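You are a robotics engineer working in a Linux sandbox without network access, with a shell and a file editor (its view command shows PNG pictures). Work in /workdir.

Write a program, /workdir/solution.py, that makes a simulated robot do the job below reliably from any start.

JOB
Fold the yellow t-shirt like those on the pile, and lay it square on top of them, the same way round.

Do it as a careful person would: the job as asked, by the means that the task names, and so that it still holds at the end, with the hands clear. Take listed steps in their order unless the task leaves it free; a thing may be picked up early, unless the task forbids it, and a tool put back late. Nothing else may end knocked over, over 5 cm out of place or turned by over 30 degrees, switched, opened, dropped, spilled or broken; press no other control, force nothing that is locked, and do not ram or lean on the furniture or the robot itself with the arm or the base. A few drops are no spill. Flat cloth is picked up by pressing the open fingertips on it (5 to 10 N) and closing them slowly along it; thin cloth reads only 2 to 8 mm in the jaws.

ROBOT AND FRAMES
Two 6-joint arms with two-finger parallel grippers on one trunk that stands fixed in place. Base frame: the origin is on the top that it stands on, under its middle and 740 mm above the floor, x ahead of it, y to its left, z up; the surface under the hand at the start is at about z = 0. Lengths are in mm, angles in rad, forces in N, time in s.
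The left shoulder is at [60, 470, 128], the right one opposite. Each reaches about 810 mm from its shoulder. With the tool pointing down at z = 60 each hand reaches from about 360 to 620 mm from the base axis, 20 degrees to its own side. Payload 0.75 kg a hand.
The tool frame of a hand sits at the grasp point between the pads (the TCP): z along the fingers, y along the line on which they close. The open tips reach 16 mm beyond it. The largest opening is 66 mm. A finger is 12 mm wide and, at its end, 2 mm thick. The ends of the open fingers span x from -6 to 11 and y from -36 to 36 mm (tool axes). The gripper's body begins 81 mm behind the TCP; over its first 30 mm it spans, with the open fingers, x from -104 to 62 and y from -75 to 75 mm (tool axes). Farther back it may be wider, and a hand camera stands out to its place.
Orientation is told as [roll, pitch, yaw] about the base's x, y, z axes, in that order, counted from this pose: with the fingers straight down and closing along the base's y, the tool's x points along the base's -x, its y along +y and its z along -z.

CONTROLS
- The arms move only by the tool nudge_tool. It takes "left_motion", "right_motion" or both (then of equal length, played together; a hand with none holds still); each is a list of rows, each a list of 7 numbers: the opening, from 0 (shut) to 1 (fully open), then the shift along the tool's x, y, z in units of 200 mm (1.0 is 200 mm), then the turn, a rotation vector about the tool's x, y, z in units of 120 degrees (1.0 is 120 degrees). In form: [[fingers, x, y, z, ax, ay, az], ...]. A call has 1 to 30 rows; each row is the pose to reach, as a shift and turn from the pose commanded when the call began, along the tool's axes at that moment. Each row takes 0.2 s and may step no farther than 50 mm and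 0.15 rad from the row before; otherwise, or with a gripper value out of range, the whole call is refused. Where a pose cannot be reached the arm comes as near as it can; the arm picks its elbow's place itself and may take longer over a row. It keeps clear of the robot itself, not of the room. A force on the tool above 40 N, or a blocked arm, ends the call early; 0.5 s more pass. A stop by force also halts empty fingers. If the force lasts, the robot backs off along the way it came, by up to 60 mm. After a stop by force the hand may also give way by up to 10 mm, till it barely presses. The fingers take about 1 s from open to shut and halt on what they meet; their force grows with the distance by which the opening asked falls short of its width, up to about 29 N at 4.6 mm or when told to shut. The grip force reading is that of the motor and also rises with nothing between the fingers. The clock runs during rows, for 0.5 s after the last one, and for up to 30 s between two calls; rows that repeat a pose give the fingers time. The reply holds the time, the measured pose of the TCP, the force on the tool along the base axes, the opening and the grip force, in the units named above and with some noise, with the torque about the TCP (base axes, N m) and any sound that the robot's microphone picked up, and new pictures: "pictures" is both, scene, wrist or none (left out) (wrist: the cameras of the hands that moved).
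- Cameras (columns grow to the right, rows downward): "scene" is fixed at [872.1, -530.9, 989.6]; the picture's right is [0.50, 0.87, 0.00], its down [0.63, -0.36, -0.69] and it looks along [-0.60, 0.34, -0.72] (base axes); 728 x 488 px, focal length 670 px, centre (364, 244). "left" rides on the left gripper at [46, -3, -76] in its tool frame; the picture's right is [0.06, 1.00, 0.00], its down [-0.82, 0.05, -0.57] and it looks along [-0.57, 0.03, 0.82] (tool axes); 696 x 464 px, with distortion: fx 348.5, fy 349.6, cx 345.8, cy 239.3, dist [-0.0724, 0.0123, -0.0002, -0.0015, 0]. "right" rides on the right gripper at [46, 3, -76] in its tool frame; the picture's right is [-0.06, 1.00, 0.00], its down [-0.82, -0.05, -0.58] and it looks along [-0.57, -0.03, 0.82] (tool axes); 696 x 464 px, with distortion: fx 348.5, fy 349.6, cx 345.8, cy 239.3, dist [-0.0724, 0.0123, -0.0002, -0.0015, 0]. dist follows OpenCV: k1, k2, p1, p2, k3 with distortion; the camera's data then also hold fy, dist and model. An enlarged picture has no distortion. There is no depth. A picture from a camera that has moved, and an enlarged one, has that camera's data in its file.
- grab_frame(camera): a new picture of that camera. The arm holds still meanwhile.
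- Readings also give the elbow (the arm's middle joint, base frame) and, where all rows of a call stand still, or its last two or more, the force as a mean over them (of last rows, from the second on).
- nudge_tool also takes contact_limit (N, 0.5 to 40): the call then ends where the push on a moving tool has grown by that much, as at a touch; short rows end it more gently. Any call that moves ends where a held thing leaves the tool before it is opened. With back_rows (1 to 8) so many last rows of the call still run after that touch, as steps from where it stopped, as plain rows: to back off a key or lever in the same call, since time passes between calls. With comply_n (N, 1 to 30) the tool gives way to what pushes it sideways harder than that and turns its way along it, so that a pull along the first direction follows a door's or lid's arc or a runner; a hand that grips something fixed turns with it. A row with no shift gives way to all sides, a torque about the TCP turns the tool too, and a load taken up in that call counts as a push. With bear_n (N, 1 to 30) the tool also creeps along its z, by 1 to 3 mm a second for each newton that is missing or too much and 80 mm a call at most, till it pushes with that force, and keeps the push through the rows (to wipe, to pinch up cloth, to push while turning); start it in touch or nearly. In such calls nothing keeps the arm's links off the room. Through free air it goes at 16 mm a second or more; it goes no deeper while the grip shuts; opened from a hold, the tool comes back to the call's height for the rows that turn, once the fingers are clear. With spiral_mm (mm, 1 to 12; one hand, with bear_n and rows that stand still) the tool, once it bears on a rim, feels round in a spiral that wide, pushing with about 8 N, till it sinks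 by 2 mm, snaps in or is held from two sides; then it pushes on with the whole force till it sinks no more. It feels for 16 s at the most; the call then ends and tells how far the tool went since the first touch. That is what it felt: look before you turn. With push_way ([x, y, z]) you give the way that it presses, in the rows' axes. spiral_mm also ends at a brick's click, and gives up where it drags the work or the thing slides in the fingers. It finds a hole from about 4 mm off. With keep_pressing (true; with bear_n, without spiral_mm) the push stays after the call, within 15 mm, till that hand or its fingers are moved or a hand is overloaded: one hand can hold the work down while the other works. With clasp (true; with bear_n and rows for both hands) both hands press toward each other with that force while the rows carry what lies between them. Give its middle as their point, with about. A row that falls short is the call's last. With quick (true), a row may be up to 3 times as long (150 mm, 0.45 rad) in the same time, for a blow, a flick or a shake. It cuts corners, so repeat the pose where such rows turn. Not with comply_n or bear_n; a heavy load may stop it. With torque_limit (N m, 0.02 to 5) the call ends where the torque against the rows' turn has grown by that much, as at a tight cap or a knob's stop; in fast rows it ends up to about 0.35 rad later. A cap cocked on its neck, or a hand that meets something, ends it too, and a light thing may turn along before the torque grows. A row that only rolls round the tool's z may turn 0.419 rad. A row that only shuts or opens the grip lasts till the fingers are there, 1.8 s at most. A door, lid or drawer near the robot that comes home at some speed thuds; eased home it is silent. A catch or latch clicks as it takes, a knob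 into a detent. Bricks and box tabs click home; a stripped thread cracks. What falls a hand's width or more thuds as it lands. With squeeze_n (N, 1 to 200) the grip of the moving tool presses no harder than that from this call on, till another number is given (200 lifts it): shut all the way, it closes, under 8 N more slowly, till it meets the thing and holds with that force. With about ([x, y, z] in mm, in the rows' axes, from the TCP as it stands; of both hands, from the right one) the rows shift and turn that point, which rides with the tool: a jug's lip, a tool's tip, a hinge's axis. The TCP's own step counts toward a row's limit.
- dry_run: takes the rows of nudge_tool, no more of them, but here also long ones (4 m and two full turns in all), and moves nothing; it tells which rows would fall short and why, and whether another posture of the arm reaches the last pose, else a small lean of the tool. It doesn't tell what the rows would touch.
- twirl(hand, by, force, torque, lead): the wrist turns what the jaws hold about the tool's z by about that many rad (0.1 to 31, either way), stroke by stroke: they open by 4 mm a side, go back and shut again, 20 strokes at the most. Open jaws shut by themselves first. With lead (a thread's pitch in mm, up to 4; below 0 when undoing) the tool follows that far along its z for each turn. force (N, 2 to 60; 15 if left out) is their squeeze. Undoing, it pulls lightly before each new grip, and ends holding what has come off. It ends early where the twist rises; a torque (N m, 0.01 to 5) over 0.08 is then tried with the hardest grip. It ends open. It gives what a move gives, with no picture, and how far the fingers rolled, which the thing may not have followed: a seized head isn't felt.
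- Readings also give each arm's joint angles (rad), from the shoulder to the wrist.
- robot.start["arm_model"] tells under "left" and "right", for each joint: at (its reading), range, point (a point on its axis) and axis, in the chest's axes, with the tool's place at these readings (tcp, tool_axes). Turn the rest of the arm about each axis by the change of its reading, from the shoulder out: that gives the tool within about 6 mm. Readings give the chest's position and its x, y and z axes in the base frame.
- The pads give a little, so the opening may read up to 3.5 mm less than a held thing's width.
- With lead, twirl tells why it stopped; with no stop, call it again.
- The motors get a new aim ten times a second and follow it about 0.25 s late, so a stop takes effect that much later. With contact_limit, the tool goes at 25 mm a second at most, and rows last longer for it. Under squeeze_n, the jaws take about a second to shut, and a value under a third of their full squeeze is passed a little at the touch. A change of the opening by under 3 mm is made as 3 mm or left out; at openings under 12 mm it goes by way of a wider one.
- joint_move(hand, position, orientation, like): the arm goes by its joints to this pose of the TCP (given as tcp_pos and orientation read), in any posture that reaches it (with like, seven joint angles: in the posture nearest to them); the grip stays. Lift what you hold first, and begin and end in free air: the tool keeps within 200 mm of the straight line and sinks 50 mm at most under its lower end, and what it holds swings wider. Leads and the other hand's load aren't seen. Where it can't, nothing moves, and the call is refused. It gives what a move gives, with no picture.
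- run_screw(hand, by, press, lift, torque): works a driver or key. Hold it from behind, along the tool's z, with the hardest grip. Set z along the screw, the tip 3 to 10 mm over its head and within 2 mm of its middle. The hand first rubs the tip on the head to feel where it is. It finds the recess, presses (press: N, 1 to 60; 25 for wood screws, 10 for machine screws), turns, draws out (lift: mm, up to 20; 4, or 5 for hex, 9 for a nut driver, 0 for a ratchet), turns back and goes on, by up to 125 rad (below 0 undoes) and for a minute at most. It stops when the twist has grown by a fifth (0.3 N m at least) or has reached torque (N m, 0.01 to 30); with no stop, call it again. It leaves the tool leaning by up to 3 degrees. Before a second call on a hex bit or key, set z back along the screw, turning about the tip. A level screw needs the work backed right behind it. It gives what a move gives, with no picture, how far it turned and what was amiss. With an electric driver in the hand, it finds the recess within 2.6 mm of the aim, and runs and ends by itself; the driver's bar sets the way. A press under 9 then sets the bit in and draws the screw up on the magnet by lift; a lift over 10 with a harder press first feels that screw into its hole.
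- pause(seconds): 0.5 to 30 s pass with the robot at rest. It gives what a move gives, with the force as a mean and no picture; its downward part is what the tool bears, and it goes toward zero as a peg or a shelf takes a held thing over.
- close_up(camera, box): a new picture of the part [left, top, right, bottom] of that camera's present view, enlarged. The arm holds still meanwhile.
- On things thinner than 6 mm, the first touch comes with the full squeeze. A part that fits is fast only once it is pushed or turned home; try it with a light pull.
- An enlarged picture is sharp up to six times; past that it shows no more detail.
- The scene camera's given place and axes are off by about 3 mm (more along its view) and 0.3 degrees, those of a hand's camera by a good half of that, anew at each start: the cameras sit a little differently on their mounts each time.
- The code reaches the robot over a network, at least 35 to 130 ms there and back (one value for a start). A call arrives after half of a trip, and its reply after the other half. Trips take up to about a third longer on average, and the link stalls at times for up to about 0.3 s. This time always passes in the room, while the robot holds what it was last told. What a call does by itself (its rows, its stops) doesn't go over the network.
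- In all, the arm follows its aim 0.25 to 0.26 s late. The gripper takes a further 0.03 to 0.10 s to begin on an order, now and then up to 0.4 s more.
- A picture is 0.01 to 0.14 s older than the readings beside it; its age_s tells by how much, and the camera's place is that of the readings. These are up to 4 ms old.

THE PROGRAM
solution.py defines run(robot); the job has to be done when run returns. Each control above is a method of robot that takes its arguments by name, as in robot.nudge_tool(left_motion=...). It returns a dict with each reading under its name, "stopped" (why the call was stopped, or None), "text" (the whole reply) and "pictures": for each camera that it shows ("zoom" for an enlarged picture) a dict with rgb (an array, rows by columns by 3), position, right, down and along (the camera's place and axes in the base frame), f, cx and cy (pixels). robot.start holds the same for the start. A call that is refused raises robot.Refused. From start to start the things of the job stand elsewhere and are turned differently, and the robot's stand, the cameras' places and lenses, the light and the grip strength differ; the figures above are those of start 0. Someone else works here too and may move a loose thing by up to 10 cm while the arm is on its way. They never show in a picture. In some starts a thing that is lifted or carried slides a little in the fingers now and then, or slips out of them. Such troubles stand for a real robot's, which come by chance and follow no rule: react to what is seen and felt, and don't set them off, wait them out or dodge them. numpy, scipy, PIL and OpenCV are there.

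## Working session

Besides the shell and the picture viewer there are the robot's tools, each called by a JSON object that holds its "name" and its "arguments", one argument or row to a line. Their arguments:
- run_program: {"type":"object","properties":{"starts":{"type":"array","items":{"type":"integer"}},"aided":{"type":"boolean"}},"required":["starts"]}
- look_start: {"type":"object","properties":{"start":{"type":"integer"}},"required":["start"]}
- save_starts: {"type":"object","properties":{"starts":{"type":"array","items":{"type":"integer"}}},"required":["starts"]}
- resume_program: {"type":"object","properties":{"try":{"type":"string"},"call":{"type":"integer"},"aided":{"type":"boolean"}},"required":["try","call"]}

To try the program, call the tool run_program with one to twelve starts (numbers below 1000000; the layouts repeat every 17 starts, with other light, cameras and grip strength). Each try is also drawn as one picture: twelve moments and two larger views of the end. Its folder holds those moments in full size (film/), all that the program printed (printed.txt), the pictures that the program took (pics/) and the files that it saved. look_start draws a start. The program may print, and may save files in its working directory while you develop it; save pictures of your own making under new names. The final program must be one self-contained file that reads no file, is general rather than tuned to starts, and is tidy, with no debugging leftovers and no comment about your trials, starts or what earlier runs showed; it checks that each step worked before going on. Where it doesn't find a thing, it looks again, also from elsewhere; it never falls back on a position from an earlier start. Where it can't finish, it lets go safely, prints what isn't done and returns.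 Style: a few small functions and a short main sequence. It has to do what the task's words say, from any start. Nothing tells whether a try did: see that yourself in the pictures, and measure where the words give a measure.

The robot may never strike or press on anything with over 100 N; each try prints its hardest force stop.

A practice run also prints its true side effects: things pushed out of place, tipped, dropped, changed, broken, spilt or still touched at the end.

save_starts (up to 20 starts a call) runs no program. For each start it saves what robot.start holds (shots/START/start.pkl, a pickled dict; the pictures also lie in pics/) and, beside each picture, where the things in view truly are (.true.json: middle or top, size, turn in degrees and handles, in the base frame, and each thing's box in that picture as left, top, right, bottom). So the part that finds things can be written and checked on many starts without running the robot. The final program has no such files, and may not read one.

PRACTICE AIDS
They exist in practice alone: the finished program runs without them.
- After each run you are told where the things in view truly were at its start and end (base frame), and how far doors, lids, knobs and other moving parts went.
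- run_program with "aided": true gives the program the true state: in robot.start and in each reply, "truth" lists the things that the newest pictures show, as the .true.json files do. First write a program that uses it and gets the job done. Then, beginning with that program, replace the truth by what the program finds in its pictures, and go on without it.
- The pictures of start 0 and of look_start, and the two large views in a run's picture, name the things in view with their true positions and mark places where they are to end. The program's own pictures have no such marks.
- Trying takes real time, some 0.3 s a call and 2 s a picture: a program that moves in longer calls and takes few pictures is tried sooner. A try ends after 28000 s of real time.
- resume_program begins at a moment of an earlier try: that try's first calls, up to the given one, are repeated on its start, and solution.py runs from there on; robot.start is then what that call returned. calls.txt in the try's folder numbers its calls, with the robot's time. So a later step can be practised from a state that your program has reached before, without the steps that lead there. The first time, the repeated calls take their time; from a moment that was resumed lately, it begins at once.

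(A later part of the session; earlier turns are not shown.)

View /tmp/m.png

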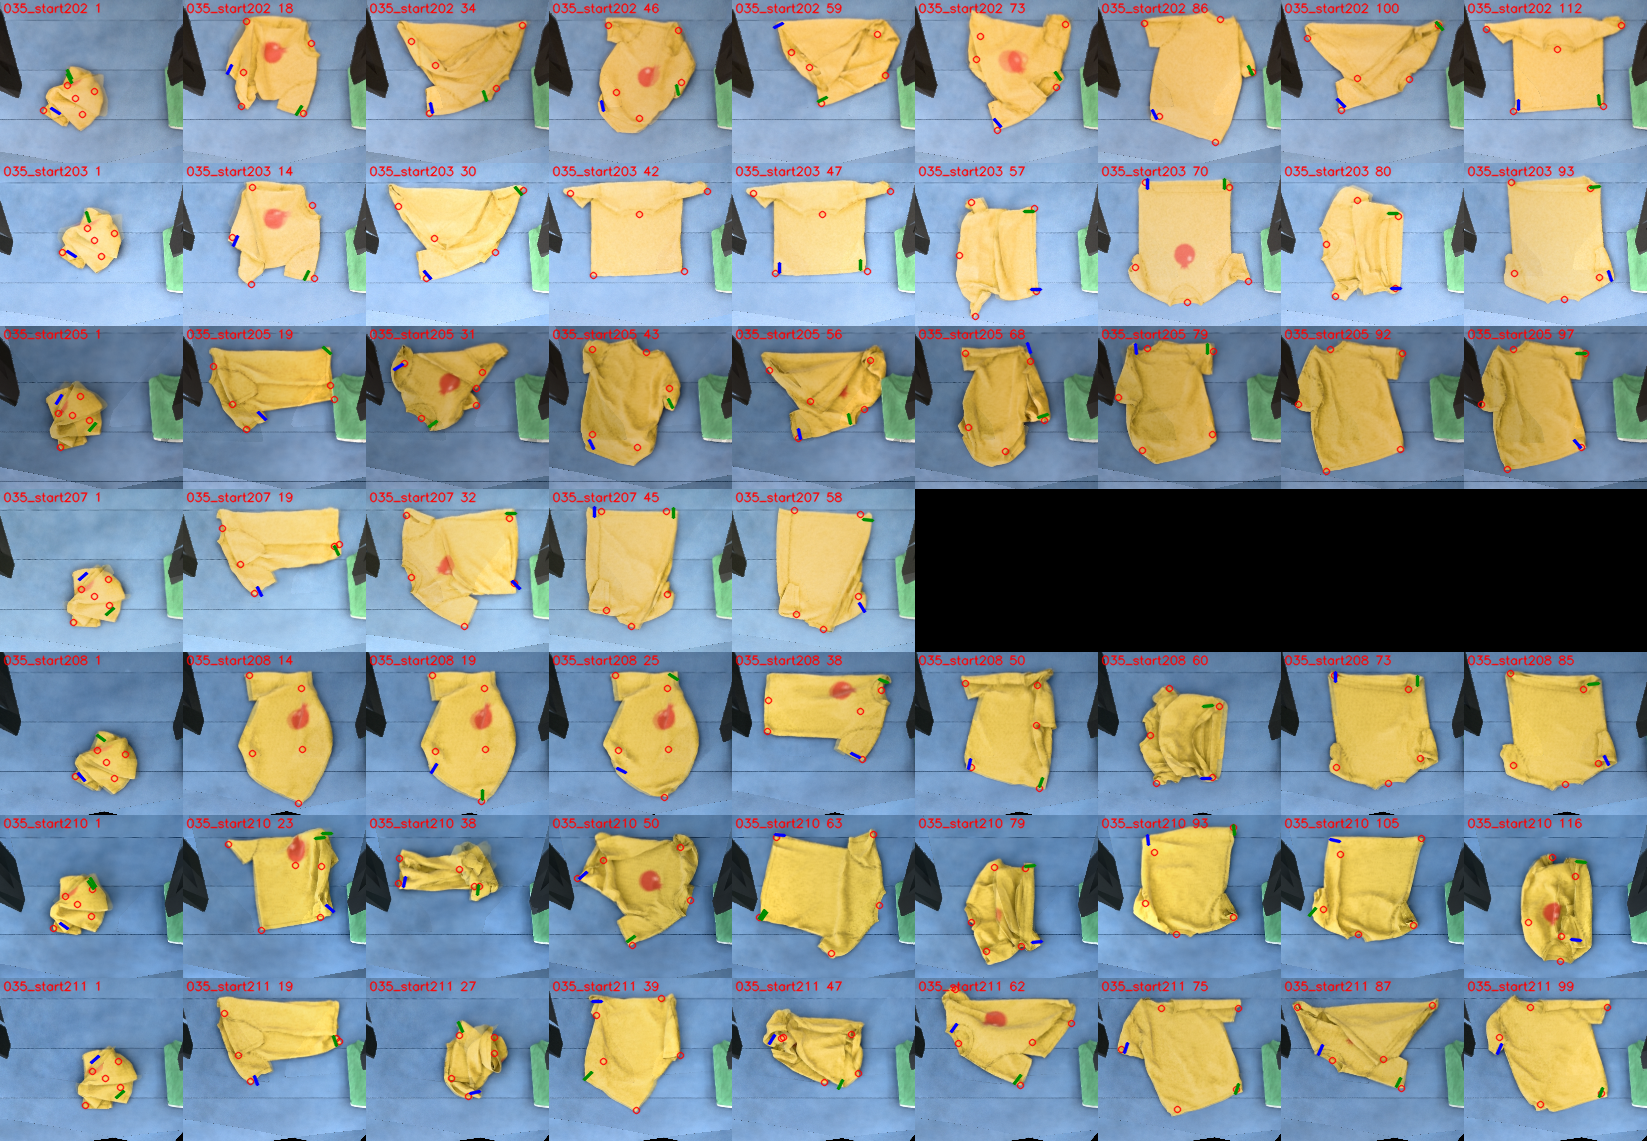

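```bash
cd /workdir/dev; wc -l *.py | tail -50; cat core.py
```

```text
   15 cmd.py
  263 core.py
   29 dbg.py
    4 ed.py
   15 edges.py
    8 f1.py
   10 f2.py
    8 f3.py
   10 f4.py
   19 f5.py
  177 fold.py
  167 hands.py
   27 hem.py
   18 hemtest.py
    6 look.py
   12 mk.py
   40 mock.py
   43 mock2.py
    6 mockrun.py
   17 mont.py
   46 off.py
   19 pin.py
    7 rows.py
    9 sc.py
  153 shapes.py
   12 st.py
   14 stops.py
   17 strip.py
   16 sum.py
    9 sv.py
    4 tv.py
  140 unfold.py
    8 variant.py
  129 vision.py
 1477 total
import cv2
import numpy as np
from scipy import ndimage, optimize
from scipy.spatial.transform import Rotation

HANDS = ("left", "right")
SIDE = {"left": 1.0, "right": -1.0}
FINGERS_DOWN = np.diag([-1.0, 1.0, -1.0])
UPPER_ARM, FOREARM, WRIST_TO_TIPS, TCP_TO_TIPS = 305.9, 300.0, 216.0, 16.0
HULL = np.array([(x, y, z) for x, y in ((-104, 0), (-50, 0), (0, -75), (0, 75), (62, 0)) for z in (-81, -120)] + [(0, 0, 0), (0, 0, -200)])


class Hitch(Exception):
    """A step did not go as it should."""


# ---------------------------------------------------------------- geometry

def vec(*a):
    return np.array(a, float)


def norm(v):
    return float(np.linalg.norm(v))


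def unit(v):
    return v / (np.linalg.norm(v, axis=-1, keepdims=True) + 1e-9)


def rot(v):
    return Rotation.from_rotvec(v).as_matrix()


def rotvec(m):
    return Rotation.from_matrix(m).as_rotvec()


def at(xy, z):
    return vec(xy[0], xy[1], z)


def angle(v):
    return np.arctan2(v[1], v[0])


def way(a):
    return vec(np.cos(a), np.sin(a))


def wrap(a, period=2 * np.pi):
    return (a + period / 2) % period - period / 2


class Frame:
    """A level frame: an origin, and a turn from the base's axes."""

    def __init__(self, origin, turn):
        self.origin, self.turn = np.array(origin, float), turn
        self.axes = np.array([way(turn), way(turn + np.pi / 2)])

    def world(self, points):
        return self.origin + np.asarray(points, float) @ self.axes

    def local(self, points):
        return (points - self.origin) @ self.axes.T


# ---------------------------------------------------------------- arms

def shoulder(hand):
    return vec(60, 470 * SIDE[hand], 128)


def heading(hand, p):
    return angle(p[:2] - shoulder(hand)[:2])


def joints(hand, tips, axes):
    """Joint angles for a pose of the fingertips, or None where the wrist is out of reach."""
    w = tips - WRIST_TO_TIPS * axes[:, 2] - shoulder(hand)
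    span = norm(w)
    if not 170 < span < 605:
        return None
    bend = np.arccos((span ** 2 - UPPER_ARM ** 2 - FOREARM ** 2) / (2 * UPPER_ARM * FOREARM))
    lean = np.arctan2(np.hypot(w[0], w[1]), w[2]) - np.arctan2(FOREARM * np.sin(bend), UPPER_ARM + FOREARM * np.cos(bend))
    m = (rot(vec(0, 0, angle(w))) @ rot(vec(0, lean + bend, 0))).T @ axes
    return vec(angle(w), lean - 0.197, bend + 0.197, np.arctan2(m[1, 2], m[0, 2]),
               np.arccos(np.clip(m[2, 2], -1, 1)), np.arctan2(m[2, 1], -m[2, 0]))


def tool_axes(yaw, lean):
    """Fingers down and turned by yaw, the tips then swung toward the level vector lean by its length."""
    return rot(vec(lean[1], -lean[0], 0)) @ rot(vec(0, 0, yaw)) @ FINGERS_DOWN


def eased(hand, p, yaw, lean):
    """The asked lean, with as little added as keeps the wrist off the trunk and brings p within reach."""
    wrist = p - WRIST_TO_TIPS * tool_axes(yaw, lean)[:, 2] - shoulder(hand)
    lean = lean - vec(max(0.28 * abs(wrist[1]) - wrist[0], 0) / WRIST_TO_TIPS, 0)
    out = way(heading(hand, p))

    def fits(extra):
        q = joints(hand, p, tool_axes(yaw, lean + extra * out))
        return q is not None and q[2] > 0.52 and q[4] < 2.1

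    if fits(0):
        return lean
    high = next((t for t in np.arange(0.1, 2.3, 0.1) if fits(t)), None)
    if high is None:
        d = p - shoulder(hand)
        return out * np.arctan2(np.hypot(d[0], d[1]), -d[2])
    low = high - 0.1
    for _ in range(5):
        mid = (low + high) / 2
        low, high = (low, mid) if fits(mid) else (mid, high)
    return lean + high * out


def clearance(rows):
    """How near the bodies of the two hands come to each other in these rows."""
    hulls = [np.array([p + HULL @ axes.T for p, axes, _ in part]) for part in rows.values()]
    return np.linalg.norm(hulls[0][:, :, None] - hulls[1][:, None], axis=-1).min() if len(hulls) == 2 else np.inf


class Aim:
    """Where a hand is to be: place of the fingertips, yaw, lean of the fingers and opening (0 to 1)."""

    def __init__(self, p, yaw, lean=(0, 0), grip=0.0):
        self.p, self.yaw, self.lean, self.grip = np.array(p, float), yaw, np.array(lean, float), grip

    def but(self, **changes):
        return Aim(**{**vars(self), **changes})

    def high(self, z):
        return self.but(p=at(self.p, z))

    def toward(self, other, t):
        return Aim(**{k: v + t * (vars(other)[k] - v) for k, v in vars(self).items()})

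    def pose(self, hand):
        """Place and axes of the TCP."""
        axes = tool_axes(self.yaw, eased(hand, self.p, self.yaw, self.lean))
        return self.p - TCP_TO_TIPS * axes[:, 2], axes


class Arms:
    """Moves the hands along lists of aims and keeps track of what they were last told."""

    def __init__(self, robot):
        self.robot, self.reply = robot, robot.start
        self.aim, self.told, self.lead = {}, {}, {}
        for hand in HANDS:
            self.resync(hand, 1.0 if self.gap(hand) > 15 else 0.0)

    def gap(self, hand):
        return self.reply[hand + "_finger_gap"]

    def read(self, hand):
        turn = Rotation.from_euler("xyz", self.reply[hand + "_orientation"]).as_matrix()
        return vec(*self.reply[hand + "_tcp_pos"]), turn @ FINGERS_DOWN

    def tips(self, hand):
        p, axes = self.read(hand)
        return p + TCP_TO_TIPS * axes[:, 2]

    def resync(self, hand, grip):
        """Takes the readings for what the hand was told."""
        p, axes = self.told[hand] = self.read(hand)
        self.lead[hand] = np.zeros(3)
        lean = unit(axes[:2, 2]) * np.arccos(np.clip(-axes[2, 2], -1, 1))
        upright = rot(vec(-lean[1], lean[0], 0)) @ axes
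        yaw = heading(hand, p) + wrap(angle(-upright[:, 0]) - heading(hand, p))
        self.aim[hand] = Aim(self.tips(hand), yaw, lean, grip)

    def adopt(self, hand, share):
        """Lets the command lead the hand's later aims by this share of what it lags now."""
        p, axes = self.told[hand]
        lag = share * (p - self.read(hand)[0])
        self.told[hand], self.lead[hand] = (p - lag, axes), self.lead[hand] + lag

    def settle(self, hands):
        """Reckons the next move from where the hands are, so that it makes up for their lag."""
        for hand in hands:
            self.adopt(hand, 1.0)
            self.aim[hand] = self.aim[hand].but(p=self.tips(hand))

    def in_reach(self, hand, p, axes):
        """p, drawn in as far as keeps the commanded arm short of being stretched."""
        wrist = p + self.lead[hand] - (WRIST_TO_TIPS - TCP_TO_TIPS) * axes[:, 2] - shoulder(hand)
        return p - unit(wrist) * max(norm(wrist) - 602, 0)

    def rows(self, paths, step, turn=0.14):
        """Cuts the paths into rows of even pace that both hands play together."""
        dense = {hand: [(*self.told[hand], self.aim[hand])] for hand in paths}
        for k in range(max(len(path) for path in paths.values())):
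            ends = {h: (dense[h][-1][2], path[min(k, len(path) - 1)]) for h, path in paths.items()}
            n = 1 + int(max(norm(b.p - a.p) / 8 + (abs(b.yaw - a.yaw) + norm(b.lean - a.lean)) / 0.04 for a, b in ends.values()))
            for hand, (a, b) in ends.items():
                dense[hand] += [(*c.pose(hand), c) for c in (a.toward(b, t) for t in np.arange(1, n + 1) / n)]
        cost = np.max([[max(norm(b[0] - a[0]) / step, norm(rotvec(a[1].T @ b[1])) / turn, 1e-4)
                        for a, b in zip(d, d[1:])] for d in dense.values()], axis=0)
        clock = np.r_[0, np.cumsum(cost)]
        count = int(np.ceil(clock[-1]))
        rows = {hand: [] for hand in paths}
        for s in np.interp(np.arange(1, count + 1) * clock[-1] / count, clock, np.arange(len(clock))):
            i = min(int(s), len(clock) - 2)
            for hand, d in dense.items():
                (p, axes, a), (q, later, b), t = d[i], d[i + 1], s - i
                rows[hand].append((p + t * (q - p), axes @ rot(t * rotvec(axes.T @ later)), a.toward(b, t)))
        return rows

    def play(self, rows, pictures="none", learn=0.3, **options):
        """Sends the rows; a call that is stopped or falls short is a hitch."""
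        rows = {hand: [(self.in_reach(hand, p, axes), axes, a) for p, axes, a in part] for hand, part in rows.items()}
        count = len(next(iter(rows.values())))
        for i in range(0, count, 30):
            motions = {}
            for hand, part in rows.items():
                p0, axes0 = self.told[hand]
                motions[hand + "_motion"] = [
                    np.r_[np.clip(a.grip, 0, 1), axes0.T @ (p - p0) / 200, rotvec(axes0.T @ axes) / np.radians(120)].tolist()
                    for p, axes, a in part[i:i + 30]]
            try:
                self.reply = self.robot.nudge_tool(**motions, pictures=pictures if i + 30 >= count else "none", **options)
            except self.robot.Refused as refusal:
                raise Hitch(f"a move was refused: {refusal}")
            if self.reply["stopped"] or "out of reach" in self.reply["text"]:
                for hand, part in rows.items():
                    self.resync(hand, part[i][2].grip)
                raise Hitch(self.reply["stopped"] or "a hand fell short")
            for hand, part in rows.items():
                p, axes, self.aim[hand] = part[i:i + 30][-1]
                self.told[hand] = (p, axes)
                self.adopt(hand, learn)

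    def move(self, paths, step=46.0, rest=0, **options):
        rows = self.rows(paths, step)
        self.play({hand: part + part[-1:] * rest for hand, part in rows.items()}, **options)

    def travel(self, paths, **options):
        """Moves empty hands: together, or one after the other where they would come too near."""
        orders = [paths]
        if len(paths) == 2:
            orders += [{a: paths[a], b: [self.aim[b]] * len(paths[a]) + paths[b]} for a, b in (HANDS, HANDS[::-1])]
        self.move(max(orders, key=lambda order: min(clearance(self.rows(order, 46.0)), 55)), **options)

    def grip(self, hands, opening):
        self.play({h: [(*self.told[h], self.aim[h].but(grip=opening))] * 2 for h in hands}, learn=0)

    def part(self, force):
        """Lets the hands creep apart for a while, till they pull with that force."""
        push = self.told["left"][1].T @ vec(0, 1, 0)
        self.play({h: [(*self.told[h], self.aim[h])] * 7 for h in HANDS}, bear_n=force, push_way=push.tolist(), learn=0)
        for hand in HANDS:
            self.told[hand] = (self.read(hand)[0], self.told[hand][1])
            self.aim[hand] = self.aim[hand].but(p=self.tips(hand))

    def pressure(self, hand):
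        return self.reply[hand + "_wrist_force"][2]

    def holds(self, hand):
        return self.aim[hand].grip == 0 and self.gap(hand) > 1.0
```

```bash
cd /workdir/dev; cat vision.py shapes.py
```

```text
# ---------------------------------------------------------------- cameras

CELL = 2.0
GRID = np.stack(np.meshgrid(np.arange(40, 800, CELL), np.arange(-700, 660, CELL), indexing="ij"), -1)
YELLOW, RED, GREEN, TABLE, DARK = 1, 2, 3, 4, 5


def disc(radius):
    return cv2.getStructuringElement(cv2.MORPH_ELLIPSE, (2 * int(radius) + 1,) * 2)


def colours(rgb):
    """A colour class for each pixel (0: none of them)."""
    red, green, blue = cv2.split(cv2.GaussianBlur(rgb, (0, 0), 0.7).astype(np.float32))
    most, least = np.max([red, green, blue], axis=0), np.min([red, green, blue], axis=0)
    tinge = np.where(most > 251, 0.35, 1) * most
    warm = (red - blue > 0.2 * tinge) & (red - blue > 48 * tinge / (most + 1)) & (red > 0.9 * green)
    kind = np.zeros(red.shape, np.uint8)
    kind[(blue - red > np.maximum(0.1 * most, 20)) | (least > 222)] = TABLE
    kind[(green - red > 0.12 * tinge) & (green - blue > 0.08 * tinge)] = GREEN
    kind[warm] = YELLOW
    kind[warm & (red - green > 2 * (green - blue))] = RED
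    kind[most < max(50, 0.3 * np.percentile(most, 75))] = DARK
    return kind


class View:
    """A picture with its camera."""

    def __init__(self, picture):
        self.rgb = np.ascontiguousarray(picture["rgb"], np.uint8)
        self.place = np.array(picture["position"], float)
        self.axes = np.array([picture["right"], picture["down"], picture["along"]], float).T
        self.lens = np.array([[picture["f"], 0, picture["cx"]], [0, picture.get("fy", picture["f"]), picture["cy"]], [0, 0, 1]])
        self.dist = np.array(picture.get("dist", np.zeros(5)), float)
        self.kind = colours(self.rgb)

    def rays(self, pixels):
        flat = cv2.undistortPoints(np.asarray(pixels, float).reshape(-1, 1, 2), self.lens, self.dist)[:, 0]
        return np.c_[flat, np.ones(len(flat))] @ self.axes.T

    def ground(self, pixels, z=0.0):
        return land(self.place, self.rays(pixels), z)

    def pixels(self, points):
        d = (points - self.place) @ self.axes
        depth = np.maximum(d[..., 2], 1)
        x, y = d[..., 0] / depth, d[..., 1] / depth
        k1, k2, p1, p2, k3 = self.dist
        r2 = x * x + y * y
        s = 1 + r2 * (k1 + r2 * (k2 + r2 * k3))
        u = self.lens[0, 0] * (x * s + 2 * p1 * x * y + p2 * (r2 + 2 * x * x)) + self.lens[0, 2]
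        v = self.lens[1, 1] * (y * s + 2 * p2 * x * y + p1 * (r2 + 2 * y * y)) + self.lens[1, 2]
        return np.where(r2 < 2.5, u, -9).astype(np.float32), v.astype(np.float32)

    def plan(self, image, z, how=cv2.INTER_NEAREST, grid=GRID):
        """The image as seen from straight above, all of it taken to lie at height z."""
        return cv2.remap(image, *self.pixels(np.dstack([grid, np.full(grid.shape[:2], z)])), how)

    def seam_pixels(self):
        top = cv2.erode(cv2.morphologyEx((self.kind == TABLE).astype(np.uint8), cv2.MORPH_CLOSE, disc(2)), disc(5))
        grey = cv2.GaussianBlur(self.rgb.mean(axis=2, dtype=np.float32), (0, 0), 0.7)
        dip = cv2.morphologyEx(grey, cv2.MORPH_BLACKHAT, disc(3)) / (cv2.blur(grey, (15, 15)) + 1)
        rows, columns = np.nonzero((dip > 0.09) & (top > 0))
        return np.c_[columns, rows][::1 + len(rows) // 1500].astype(float)


def land(place, rays, z=0.0):
    return place[:2] + rays[:, :2] * ((z - place[2]) / np.minimum(rays[:, 2], -1e-3))[:, None]


def find_seams(view):
    """Offset and spacing of the joints between the table's boards, which run along y; None if none show."""
    pixels = view.seam_pixels()
    if len(pixels) < 60:
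        return None
    x = view.ground(pixels)[:, 0]
    x = x[(x > 0) & (x < 700)]
    found = []
    for pitch in np.arange(100, 300, 0.5):
        count = np.bincount((x % pitch / pitch * 100).astype(int), minlength=100)
        count = ndimage.gaussian_filter1d(count * 1.0, 300 / pitch, mode="wrap") / pitch
        found.append((count.max(), (count.argmax() + 0.5) * pitch / 100, pitch))
    return vec(*max(found)[1:])


def seam_rays(view):
    pixels = view.seam_pixels()
    if not len(pixels):
        return np.zeros((0, 3))
    rays = view.rays(pixels)
    rays /= np.linalg.norm(rays, axis=1)[:, None]
    return rays[rays[:, 2] < -0.45]


def seam_misfit(view, rays, fix, seams):
    turned = rays @ rot(fix[:3]).T
    return wrap(land(view.place + fix[3:], turned)[:, 0] - seams[0], seams[1]) * turned[:, 2] ** 2


def level(views, seams, loose=False):
    """Corrects hand cameras' poses till the seams lie where they belong; with loose, refines the seams too."""
    seen = [(v, r) for v, r in ((v, seam_rays(v)) for v in views) if len(r) > 60]
    if seams is None or not seen:
        return seams
    spread = vec(0.06, 0.06, 0.06, 4, 4, 4)
    slack = vec(6, 2.5) if loose else vec(1e-3, 1e-3)

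    def lines(x):
        pitch = seams[1] + slack[1] * x[-1]
        return vec(seams[0] + slack[0] * x[-2] - round((400 - seams[0]) / seams[1]) * (pitch - seams[1]), pitch)

    def cost(x, scale):
        fits = [np.tanh(seam_misfit(v, r, fix * spread, lines(x)) / scale) * np.sqrt(600 / len(r))
                for (v, r), fix in zip(seen, x[:-2].reshape(-1, 6))]
        return np.concatenate(fits + [x])

    steps = np.arange(-2.1, 2.2, 0.3) + 0.01
    x = np.concatenate([min((vec(0, b, c, 0, 0, 0) for b in steps for c in steps),
                            key=lambda f: np.sum(np.tanh(seam_misfit(v, r, f * spread, seams) / 10) ** 2) * 100 / len(r) + f @ f)
                        for v, r in seen] + [np.zeros(2)])
    for scale in (10, 4, 1.5):
        x = optimize.least_squares(cost, x, args=(scale,), max_nfev=15).x
    for (view, rays), fix in zip(seen, x[:-2].reshape(-1, 6) * spread):
        if np.mean(np.abs(seam_misfit(view, rays, fix, lines(x))) < 2) > 0.6:
            view.axes, view.place = rot(fix[:3]) @ view.axes, view.place + fix[3:]
    return lines(x)


# ---------------------------------------------------------------- shapes on the table

def cover(mask, points):
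    """The mask's values at these points of the table."""
    cells = (np.asarray(points) - GRID[0, 0]) / CELL
    return ndimage.map_coordinates(mask.astype(np.float32), np.moveaxis(cells, -1, 0), order=1)


def patch(x0, x1, y0, y1, step=6.0):
    return np.stack(np.meshgrid(np.arange(x0, x1, step), np.arange(y0, y1, step)), -1).reshape(-1, 2)


def painted(views, kinds, z):
    """Where most views that see the place, the nearer counting more, show one of these colours at height z."""
    votes = np.zeros(GRID.shape[:2])
    for view in views:
        weight = (np.sum((GRID - view.place[:2]) ** 2, -1) + view.place[2] ** 2) ** -3.0
        clear = cv2.erode(cv2.morphologyEx((~np.isin(view.kind, (0, DARK))).astype(np.uint8), cv2.MORPH_CLOSE, disc(2)), disc(2))
        vote = np.where(np.isin(view.kind, kinds), 1, -1 * (view.kind != 0)) * clear
        votes += weight * view.plan(vote.astype(np.float32), z, cv2.INTER_LINEAR)
    return (votes > 0) & (GRID[..., 0] < 735)


def blob(mask, least=6000):
    """The large patch of a mask that lies most in front of the robot, holes filled; None if there is none."""
    mask = cv2.morphologyEx(cv2.morphologyEx(mask.astype(np.uint8), cv2.MORPH_CLOSE, disc(1)), cv2.MORPH_OPEN, disc(1))
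    labels, count = ndimage.label(mask)
    parts = [part for part in (labels == i + 1 for i in range(count)) if area(part) > least]
    if not parts:
        return None
    return ndimage.binary_fill_holes(min(parts, key=lambda part: norm(GRID[part].mean(0) - vec(330, -100))))


def area(mask):
    return np.count_nonzero(mask) * CELL ** 2


def outline(mask):
    """The mask's rim as evenly spaced points, 2 mm apart."""
    rim = max(cv2.findContours(mask.astype(np.uint8), cv2.RETR_EXTERNAL, cv2.CHAIN_APPROX_NONE)[0], key=len)[:, 0]
    points = ndimage.gaussian_filter1d(GRID[rim[:, 1], rim[:, 0]], 1.5, axis=0, mode="wrap")
    run = np.r_[0, np.cumsum(np.linalg.norm(np.diff(points, axis=0), axis=1))]
    return np.stack([np.interp(np.arange(0, run[-1], 2.0), run, c) for c in points.T], -1)


def corners(mask):
    """Each corner of the mask: its place, the way inward, and its sharpness (0 straight, 0.7 square, 1 a spike)."""
    rim = outline(mask)
    inward = (unit(np.roll(rim, 17, 0) - rim) + unit(np.roll(rim, -17, 0) - rim)) / 2
    sharp = np.linalg.norm(inward, axis=1) * (cover(mask, rim + 9 * unit(inward)) > 0.5)
    peaks = np.flatnonzero((sharp == ndimage.maximum_filter1d(sharp, 21, mode="wrap")) & (sharp > 0.12))
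    return [(rim[i], unit(inward[i]), sharp[i]) for i in peaks]


class Box:
    """The rectangle that a roughly square-lying mask fills: frame at its middle, length (x) and width (y)."""

    def __init__(self, mask):
        self.mask, points = mask, GRID[mask]

        def bounds(turn):
            return np.percentile(Frame((0, 0), turn).local(points), (1.5, 98.5), axis=0)

        turn = min(np.radians(np.arange(-35, 35.1, 1)), key=lambda t: np.prod(np.diff(bounds(t), axis=0)))
        self.size = np.diff(bounds(turn), axis=0)[0] / 0.97
        self.frame = Frame(Frame((0, 0), turn).world(bounds(turn).mean(0)), turn)
        self.fill = area(mask) / np.prod(self.size)
        self.points = self.frame.local(points)
        self.jut = np.max(np.abs(self.points) - self.size / 2)


# A flat t-shirt with its collar toward the robot, from the middle of its hem; one half of the outline.
BODY = [(0, 165), (-242, 165), (-380, 134), (-431, 62), (-417, 0)]
SLEEVE = [(-242, 165), (-240, 204), (-330, 246), (-380, 134)]


def pattern(half):
    """Points round an outline that is given by its half, and how deep inside it each lies; the hem's end is left out."""
    rim = np.float32(half + [(x, -y) for x, y in half[::-1]])
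    points = patch(-470, -40, -282, 283)
    return points, np.array([cv2.pointPolygonTest(rim, (float(x), float(y)), True) for x, y in points])


class Spread:
    """How well a mask matches a shirt lying flat with its collar toward the robot."""

    def __init__(self, mask):
        (points, depth), sleeved = pattern(BODY), pattern(BODY[:1] + SLEEVE + BODY[3:])[1]
        inside, around = points[depth > 0], points[(sleeved < 0) & (sleeved > -30)]
        soft = ndimage.gaussian_filter(mask * 1.0, 3)

        def misfit(f):
            frame = Frame(f[:2], f[2] / 200)
            return cover(soft, frame.world(around)).sum() - cover(soft, frame.world(inside)).sum()

        start = np.r_[GRID[mask].mean(0) + vec(215, 0), 0]
        best = optimize.minimize(misfit, start, method="Nelder-Mead",
                                 options=dict(initial_simplex=start + np.r_[np.zeros((1, 3)), 20 * np.eye(3)], xatol=0.5)).x
        self.frame = Frame(best[:2], best[2] / 200)
        covered = cover(mask, self.frame.world(points)) > 0.5
        self.bare = np.mean(~covered[depth > 10])
        self.stray = np.mean(covered[sleeved < -20])
        self.bare_collar = np.max(depth * ~covered * (points[:, 0] < -370) * (np.abs(points[:, 1]) < 100))
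        self.short = 6 * np.mean([np.sum(cover(mask, self.frame.world(patch(-90, 0, y, y + 1))) < 0.5) for y in (-90, -30, 30, 90)])
        self.flaw = max(self.bare / 0.012, self.stray / 0.01, self.bare_collar / 20, self.short / 22)


def hem_likeness(mask, p, q):
    """0 to 1: how much the mask to the left of the line from p to q looks like the square end of the shirt's body."""
    width = norm(q - p)
    frame = Frame(p, angle(q - p))

    def share(*box):
        return cover(mask, frame.world(patch(*box, step=8.0))).mean()

    flanks = sum(weight * share(x, x + 30, y, y + 105) for x in (-50, width + 20) for y, weight in ((0, 0.3), (105, 0.07)))
    flaws = 3 * (1 - share(15, width - 15, 15, 120)) + 0.5 * share(0, width, -45, -15) + flanks
    return np.clip(1.1 - 3.1 * flaws, 0, 1) * np.exp(-((width - 285) / 54) ** 4)


def drift(view, mask, p, z, kinds=(YELLOW, RED)):
    """How far from where the mask has it the cloth round p lies in a close view, and how well the two then agree."""
    near = p + np.stack(np.meshgrid(*[np.arange(-44, 45, CELL)] * 2, indexing="ij"), -1)
    kind = view.plan(view.kind, z, grid=near)
    seen = np.isin(kind, kinds) * 1.0 - (kind == TABLE)
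    shifts = patch(-24, 25, -24, 25, step=2.0)
    fits = np.array([np.sum(seen * (2 * cover(mask, near - shift) - 1)) for shift in shifts]) / (np.abs(seen).sum() + 1)
    best = np.argmax(fits - 2e-4 * np.sum(shifts ** 2, axis=1))
    return shifts[best] * (fits[best] > 0.78), fits[best]


def edge(points, axis, low, high, sense=1):
    """The farthest that the points reach along an axis, of those between low and high on the other."""
    band = points[(points[:, 1 - axis] > low) & (points[:, 1 - axis] < high), axis]
    if len(band) < 20:
        raise Hitch("an edge of the shirt is not where it should be")
    return sense * np.percentile(sense * band, 99)


def section(points, low, high):
    """Middle and width of the points between low and high along x."""
    left, right = (edge(points, 1, low, high, sense) for sense in (1, -1))
    return vec((low + high) / 2, (left + right) / 2), left - right


def neck(points):
    """How far to the side the neck's notch lies in the end of these points toward +x; infinite if there is none."""
    across = np.arange(-80, 81, 4)
    reach = ndimage.gaussian_filter1d([points[np.abs(points[:, 1] - y) < 3, 0].max(initial=0) for y in across], 1)
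    notch = np.minimum(np.maximum.accumulate(reach), np.maximum.accumulate(reach[::-1])[::-1]) - reach
    return notch @ across / notch.sum() if notch.max() > 2 else np.inf
```

```bash
cd /workdir/dev; cat hands.py unfold.py
```

```text
# ---------------------------------------------------------------- looking

class Eyes:
    """Looks at the table with the hand cameras."""

    def __init__(self, arms):
        self.arms = arms
        pictures = arms.robot.start["pictures"]
        self.seams = level([View(pictures[hand]) for hand in HANDS], find_seams(View(pictures["scene"])), loose=True)
        self.pile_edge = -240.0

    def views(self, aims):
        arms = self.arms
        arms.travel({h: [arms.aim[h].high(max(arms.aim[h].p[2], 120)), aim] for h, aim in aims.items()}, rest=1, pictures="wrist")
        views = [View(arms.reply["pictures"][hand]) for hand in aims]
        level(views, self.seams)
        return views

    def shirt(self, z=4.0):
        """The shirt's mask; also notes whether its print shows and where the pile begins."""
        for x, y, spread in ((185, 0, 200), (260, 120, 230), (260, -150, 230)):
            views = self.views({h: Aim(vec(x, y + spread * SIDE[h], 395), -0.25 * SIDE[h], (-0.15, 0), 1.0) for h in HANDS})
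            mask, pile = blob(painted(views, (YELLOW, RED), z)), blob(painted(views, (GREEN,), PILE_TOP - 14))
            if pile is not None:
                self.pile_edge = np.percentile(GRID[pile][:, 1], 99) + 10
            if mask is not None:
                self.print_shows = area(painted(views, (RED,), z) & mask) > 1200
                return mask
        raise Hitch("the yellow shirt is not to be seen")

    def from_above(self, place, kinds, z):
        """The box round what the right hand sees of these colours, looking straight down on them."""
        others = [place + vec(0, -130), place + vec(0, 130), place + vec(130, 0)]
        for _ in range(6):
            mask = blob(painted(self.views({"right": Aim(at(place, 290), 0.0, (-0.45, 0), 1.0)}), kinds, z))
            if mask is not None:
                box = Box(mask)
                if norm(box.frame.origin - place) < 30:
                    return box
                place = np.clip(box.frame.origin, (240, -600), (500, -80))
            elif others:
                place = others.pop(0)
        raise Hitch("the pile is not to be seen")


# ---------------------------------------------------------------- handling cloth

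PILE_TOP = 42.0


def pinch_aim(hand, p, yaw, lean, opening):
    """A hand set on p with both fingertips level, turned and leaning as little more than asked as reach needs; None if out of reach."""
    if norm(p - shoulder(hand)[:2]) > 760:
        return None
    options = [(abs(d) + 0.7 * abs(tip - lean), yaw + d, tip) for d in np.arange(-16, 17) / 10 for tip in np.r_[lean, np.arange(-8, 9) / 10] if tip >= lean or not lean]
    for _, turned, tip in sorted(options):
        turned = heading(hand, p) + wrap(turned - heading(hand, p))
        q = joints(hand, at(p, 8), tool_axes(turned, tip * way(turned)))
        if q is not None and abs(q[0]) < 1.3 and q[1] < 1.2 and q[2] > 0.53 and abs(q[5]) < 2.8:
            return Aim(at(p, 0), turned, tip * way(turned), opening)
    return None


def press(arms, aims, z):
    """Presses the fingertips on what lies under them, with about 7 N."""
    arms.settle(aims)
    for depth in (9, 14, 19):
        arms.move({h: [aim.high(z - depth)] for h, aim in aims.items()}, step=25, rest=1, learn=0)
        aims = {h: aim for h, aim in aims.items() if arms.pressure(h) < 7.5}
        if not aims:
            break


def pinch(arms, aims, mask, z=0.0):
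    """Takes the cloth with each hand; one that comes away empty tries again, nearer to the cloth's middle."""
    if None in aims.values():
        raise Hitch("the cloth is out of reach")
    arms.travel({h: [aim.high(z + 105), aim.high(z + 34)] for h, aim in aims.items()}, rest=1, pictures="wrist")
    aims, shifts = dict(aims), {}
    for hand, aim in aims.items():
        shifts[hand], fit = drift(View(arms.reply["pictures"][hand]), mask, aim.p[:2], z + 5)
        print(f"~drift {hand} {shifts[hand]} {fit:.2f}")
        if fit < 0.5:
            raise Hitch("the shirt is no longer where it was seen")
        aims[hand] = aim.but(p=aim.p + at(shifts[hand], 0))
    for _ in range(3):
        press(arms, aims, z)
        arms.grip(aims, 0.0)
        aims = {h: aim.but(p=aim.p + at(10 * unit(GRID[mask].mean(0) - aim.p[:2]), 0), grip=aim.grip + 0.1) for h, aim in aims.items() if not arms.holds(h)}
        if not aims:
            return shifts
        print("miss", *aims)
        arms.grip(aims, 0.6)
        arms.move({h: [arms.aim[h].high(z + 60), aim.high(z + 34)] for h, aim in aims.items()}, rest=1)
    raise Hitch("a pinch missed the cloth")


def check_hold(arms):
    if not all(arms.holds(hand) for hand in HANDS):
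        raise Hitch("the cloth slipped from a hand")


def set_down(arms, paths, step):
    """Carries the cloth along the paths, and makes up for what the hands lag at the end."""
    arms.move({h: path[:-1] + [path[-1].high(path[-1].p[2] + 14)] for h, path in paths.items()}, step=step)
    arms.settle(paths)
    arms.move({h: path[-1:] for h, path in paths.items()}, learn=0)
    print("~down", {h: (arms.tips(h) - paths[h][-1].p).round().tolist() for h in paths})
    check_hold(arms)


def release(arms, wipes):
    """Opens the hands and draws each off along its wipe, which lays over what it had pinched up."""
    arms.grip(wipes, 0.3)
    arms.move({h: [arms.aim[h].but(p=arms.aim[h].p + at(wipe + more * unit(wipe), up), grip=grip)
                   for more, up, grip in ((0, 2, 0.3), (14, 26, 0.7), (16, 70, 0.8))] for h, wipe in wipes.items()}, step=15)


def arch(start, end, height):
    """Aims along an arch, as an edge goes when it is folded over."""
    path = []
    for t in np.arange(1, 9) / 8:
        aim = start.toward(end, (1 - np.cos(np.pi * t)) / 4 + t / 2)
        path.append(aim.high(aim.p[2] + height * abs(np.sin(np.pi * t)) ** 0.8))
    return path


def inward_lean(width):
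    """How far two hands have to lean to get that close together."""
    return float(np.clip((250 - width) / 200, 0, 0.65))


def abreast(middle, turn, width, z, lean=0.0):
    """Both hands on a line, which lies along y at turn 0, closing across it."""
    left = way(turn + np.pi / 2)
    return {h: Aim(at(middle + SIDE[h] * left * width / 2, z), turn - SIDE[h] * np.pi / 2, -SIDE[h] * left * max(lean, inward_lean(width))) for h in HANDS}


def by_hand(stations):
    return {hand: [station[hand] for station in stations] for hand in HANDS}


def carry(arms, stations, **options):
    arms.move(by_hand(stations), **options)


def span(arms):
    """Middle, turn and length of the line between the hands."""
    left, right = (arms.tips(hand)[:2] for hand in HANDS)
    return (left + right) / 2, wrap(angle(left - right) - np.pi / 2), norm(left - right)


def let_go(arms):
    """Sets down whatever hangs from the hands, and opens them."""
    try:
        if any(arms.holds(h) and arms.tips(h)[2] > 90 for h in HANDS):
            width = np.clip(span(arms)[2], 200, 330)
            carry(arms, [abreast(vec(x, 50), 0, width, z) for x, z in ((300, max(arms.tips("left")[2], 330)), (480, 50))], step=35)
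    except Hitch as hitch:
        print("While setting the shirt down:", hitch)
    try:
        arms.grip(HANDS, 0.9)
        arms.move({h: [arms.aim[h].high(max(arms.aim[h].p[2], 120))] for h in HANDS}, step=25)
    except Hitch as hitch:
        print("While opening the hands:", hitch)


# ---------------------------------------------------------------- spreading the shirt out

def pair_aims(left, right):
    """Aims for pinching two points together; None where the hands can't."""
    turn = wrap(angle(left - right) - np.pi / 2)
    lean = inward_lean(norm(left - right))
    aims = {h: pinch_aim(h, p, turn - SIDE[h] * np.pi / 2, lean, 0.5) for h, p in zip(HANDS, (left, right))}
    if abs(turn) > 1.9 or None in aims.values() or clearance({h: [(*aim.pose(h), aim)] for h, aim in aims.items()}) < 45:
        return None
    return aims


def off_line(p, ends):
    a, b = ends
    return norm(p - a - np.clip((p - a) @ (b - a) / norm(b - a) ** 2, 0, 1) * (b - a))


def holds_on_offer(mask, eyes, last, chance):
    """Pairs of corners, the best first: the hem's if they show, else sharp ones that hung free in the last hold.

    With each comes whether it is the hem, and whether the shirt, held so, would come down face up."""
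    found = [c for c in corners(mask) if c[0][1] > eyes.pile_edge + 10 or not 190 < c[0][0] < 510]
    opened, inset = area(mask) > 110000, 15 if area(mask) > 50000 else 26
    options = []
    for left, right in ((a, b) for a in found for b in found if norm(a[0] - b[0]) > 160):
        free = [min(off_line(c[0], last), 300) if last else 100 for c in (left, right)]
        keeps, flips = hem_likeness(mask, right[0], left[0]), hem_likeness(mask, left[0], right[0])
        hem = max(keeps, flips)
        face_up = hem > 0.5 and (opened or eyes.print_shows) and eyes.print_shows == (keeps > flips)
        hem *= max(free) > 90 or (opened and face_up)
        merit = (160 * (min(left[2], 0.7) + min(right[2], 0.7)) + 0.4 * min(norm(left[0] - right[0]), 320) + 30 * unit(left[0] - right[0])[1]
                 + 0.5 * sum(free) + 700 * hem * (hem > 0.25) - 70 * face_up + chance())
        ends = [c[0] + inset * c[1] for c in (left, right)]
        if hem > 0.5:
            inward = way(angle(left[0] - right[0]) + np.sign(keeps - flips) * np.pi / 2)
            ends = [end - 3 * inward for end in ends]
        options.append((merit, ends, hem, face_up))
    return [option[1:] for option in sorted(options, key=lambda option: -option[0])]


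def fetch(arms, mask, corner):
    """Slides a corner that only one hand reaches toward the middle."""
    hand = HANDS[bool(corner[1] < 0)]
    aim = pinch_aim(hand, corner, 0.0, 0, 0.5)
    pinch(arms, {hand: aim}, mask)
    goal = aim.but(p=vec(max(corner[0] - 40, 200), 175 * SIDE[hand], 16), grip=0.0)
    arms.move({hand: [arms.aim[hand].high(16), goal]}, step=20)
    arms.grip([hand], 0.7)


def take_hold(arms, eyes, mask, last, chance):
    """Pinches the best pair of corners in reach; tells whether it has done so, and whether the hands need swapping."""
    offers = holds_on_offer(mask, eyes, last, chance)
    for rank, (ends, hem, face_up) in enumerate(offers):
        if rank == 2 and offers[0][1] > 0.5:
            corner = min(offers[0][0], key=lambda end: end[0])
            if abs(corner[1]) > 200:
                print("fetch", corner.round())
                fetch(arms, mask, corner)
                return False, False
        aims = pair_aims(*ends)
        if aims:
            print(f"Taking {ends[0].round()} and {ends[1].round()}, hem likeness {hem:.2f}{'U' * int(face_up)}")
            pinch(arms, aims, mask)
            return True, face_up
    raise Hitch("no two corners of the shirt are in reach")


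def lift(arms, middle, turn):
    """Raises the pinched shirt till it hangs."""
    start, turned, width = span(arms)
    stations = [abreast(start + t * (middle - start), turned + t * (turn - turned), width, 80 + 400 * t) for t in (0.25, 0.5, 0.75, 1)]
    carry(arms, [{h: arms.aim[h].high(70) for h in HANDS}] + stations)


def stretch(arms):
    """Draws the hands apart till the cloth between them is taut; gives their distance."""
    width = span(arms)[2]
    for _ in range(12):
        check_hold(arms)
        arms.part(3.5)
        before, width = width, span(arms)[2]
        if width - before < 14 or width > 480:
            break
    print(f"Taut at {width:.0f} mm")
    return width - 7


def hang_and_lay(arms, pile_edge):
    """Lifts the pinched shirt, pulls it taut and draws it down flat, away from the robot; gives the held points."""
    lift(arms, vec(380, 20), 0)
    width = stretch(arms)
    y = max(15, pile_edge + 245) if width < 330 else max(0, pile_edge + width / 2 + 20)
    carry(arms, [abreast(vec(115, y), 0, width, 470)], step=35, rest=2)
    set_down(arms, by_hand([abreast(vec(x, y), 0, width, z, lean) for x, z, lean in ((175, 385, 0), (470, 90, 0.3), (560, 13, 0.35))]), 35)
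    held = [arms.tips(hand)[:2] for hand in HANDS]
    release(arms, dict.fromkeys(HANDS, vec(26, 0)))
    return held


def swap_hands(arms, eyes):
    """Sets the held hem down along x and takes each corner with the other hand, which turns the shirt over."""
    width = span(arms)[2]
    lift(arms, vec(350, 180), -np.pi / 2)
    set_down(arms, by_hand([abreast(vec(350, y), -np.pi / 2, width, z) for y, z in ((20, 150), (-60, 14))]), 35)
    ends = [arms.tips(hand)[:2] for hand in HANDS[::-1]]
    release(arms, dict.fromkeys(HANDS, vec(0, -22)))
    mask = eyes.shirt()
    found = [p + 14 * inward for p, inward, sharp in corners(mask) if sharp > 0.4]
    aims = pair_aims(*[min(found + [end], key=lambda p: norm(p - end) or 40) for end in ends])
    if not aims:
        raise Hitch("the hem is out of reach")
    pinch(arms, aims, mask)


def spread_out(arms, eyes):
    """Works the shirt flat, face down, its collar toward the robot; gives its mask and frame."""
    last, misses, near_misses, dice = None, 0, 0, np.random.default_rng(int(arms.reply["time_s"] * 10))
    for _ in range(ROUNDS):
        try:
            mask = eyes.shirt()
            spread = Spread(mask)
            print(f"bare {spread.bare:.3f} collar {spread.bare_collar:.0f} stray {spread.stray:.2f} short {spread.short:.0f} print {eyes.print_shows}")
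            if spread.flaw < 1 + 0.3 * near_misses and not eyes.print_shows:
                return mask, spread.frame
            if spread.flaw < 3 and not eyes.print_shows:
                near_misses += 1
                last = None if near_misses % 2 else last
            taken, face_up = take_hold(arms, eyes, mask, last, lambda: dice.normal(0, 1 + 25 * misses))
            if face_up:
                swap_hands(arms, eyes)
            if taken:
                last, misses = hang_and_lay(arms, eyes.pile_edge), 0
        except Hitch as hitch:
            print("Trying again:", hitch)
            misses += 1
            let_go(arms)
    raise Hitch("the shirt would not lie flat")
```

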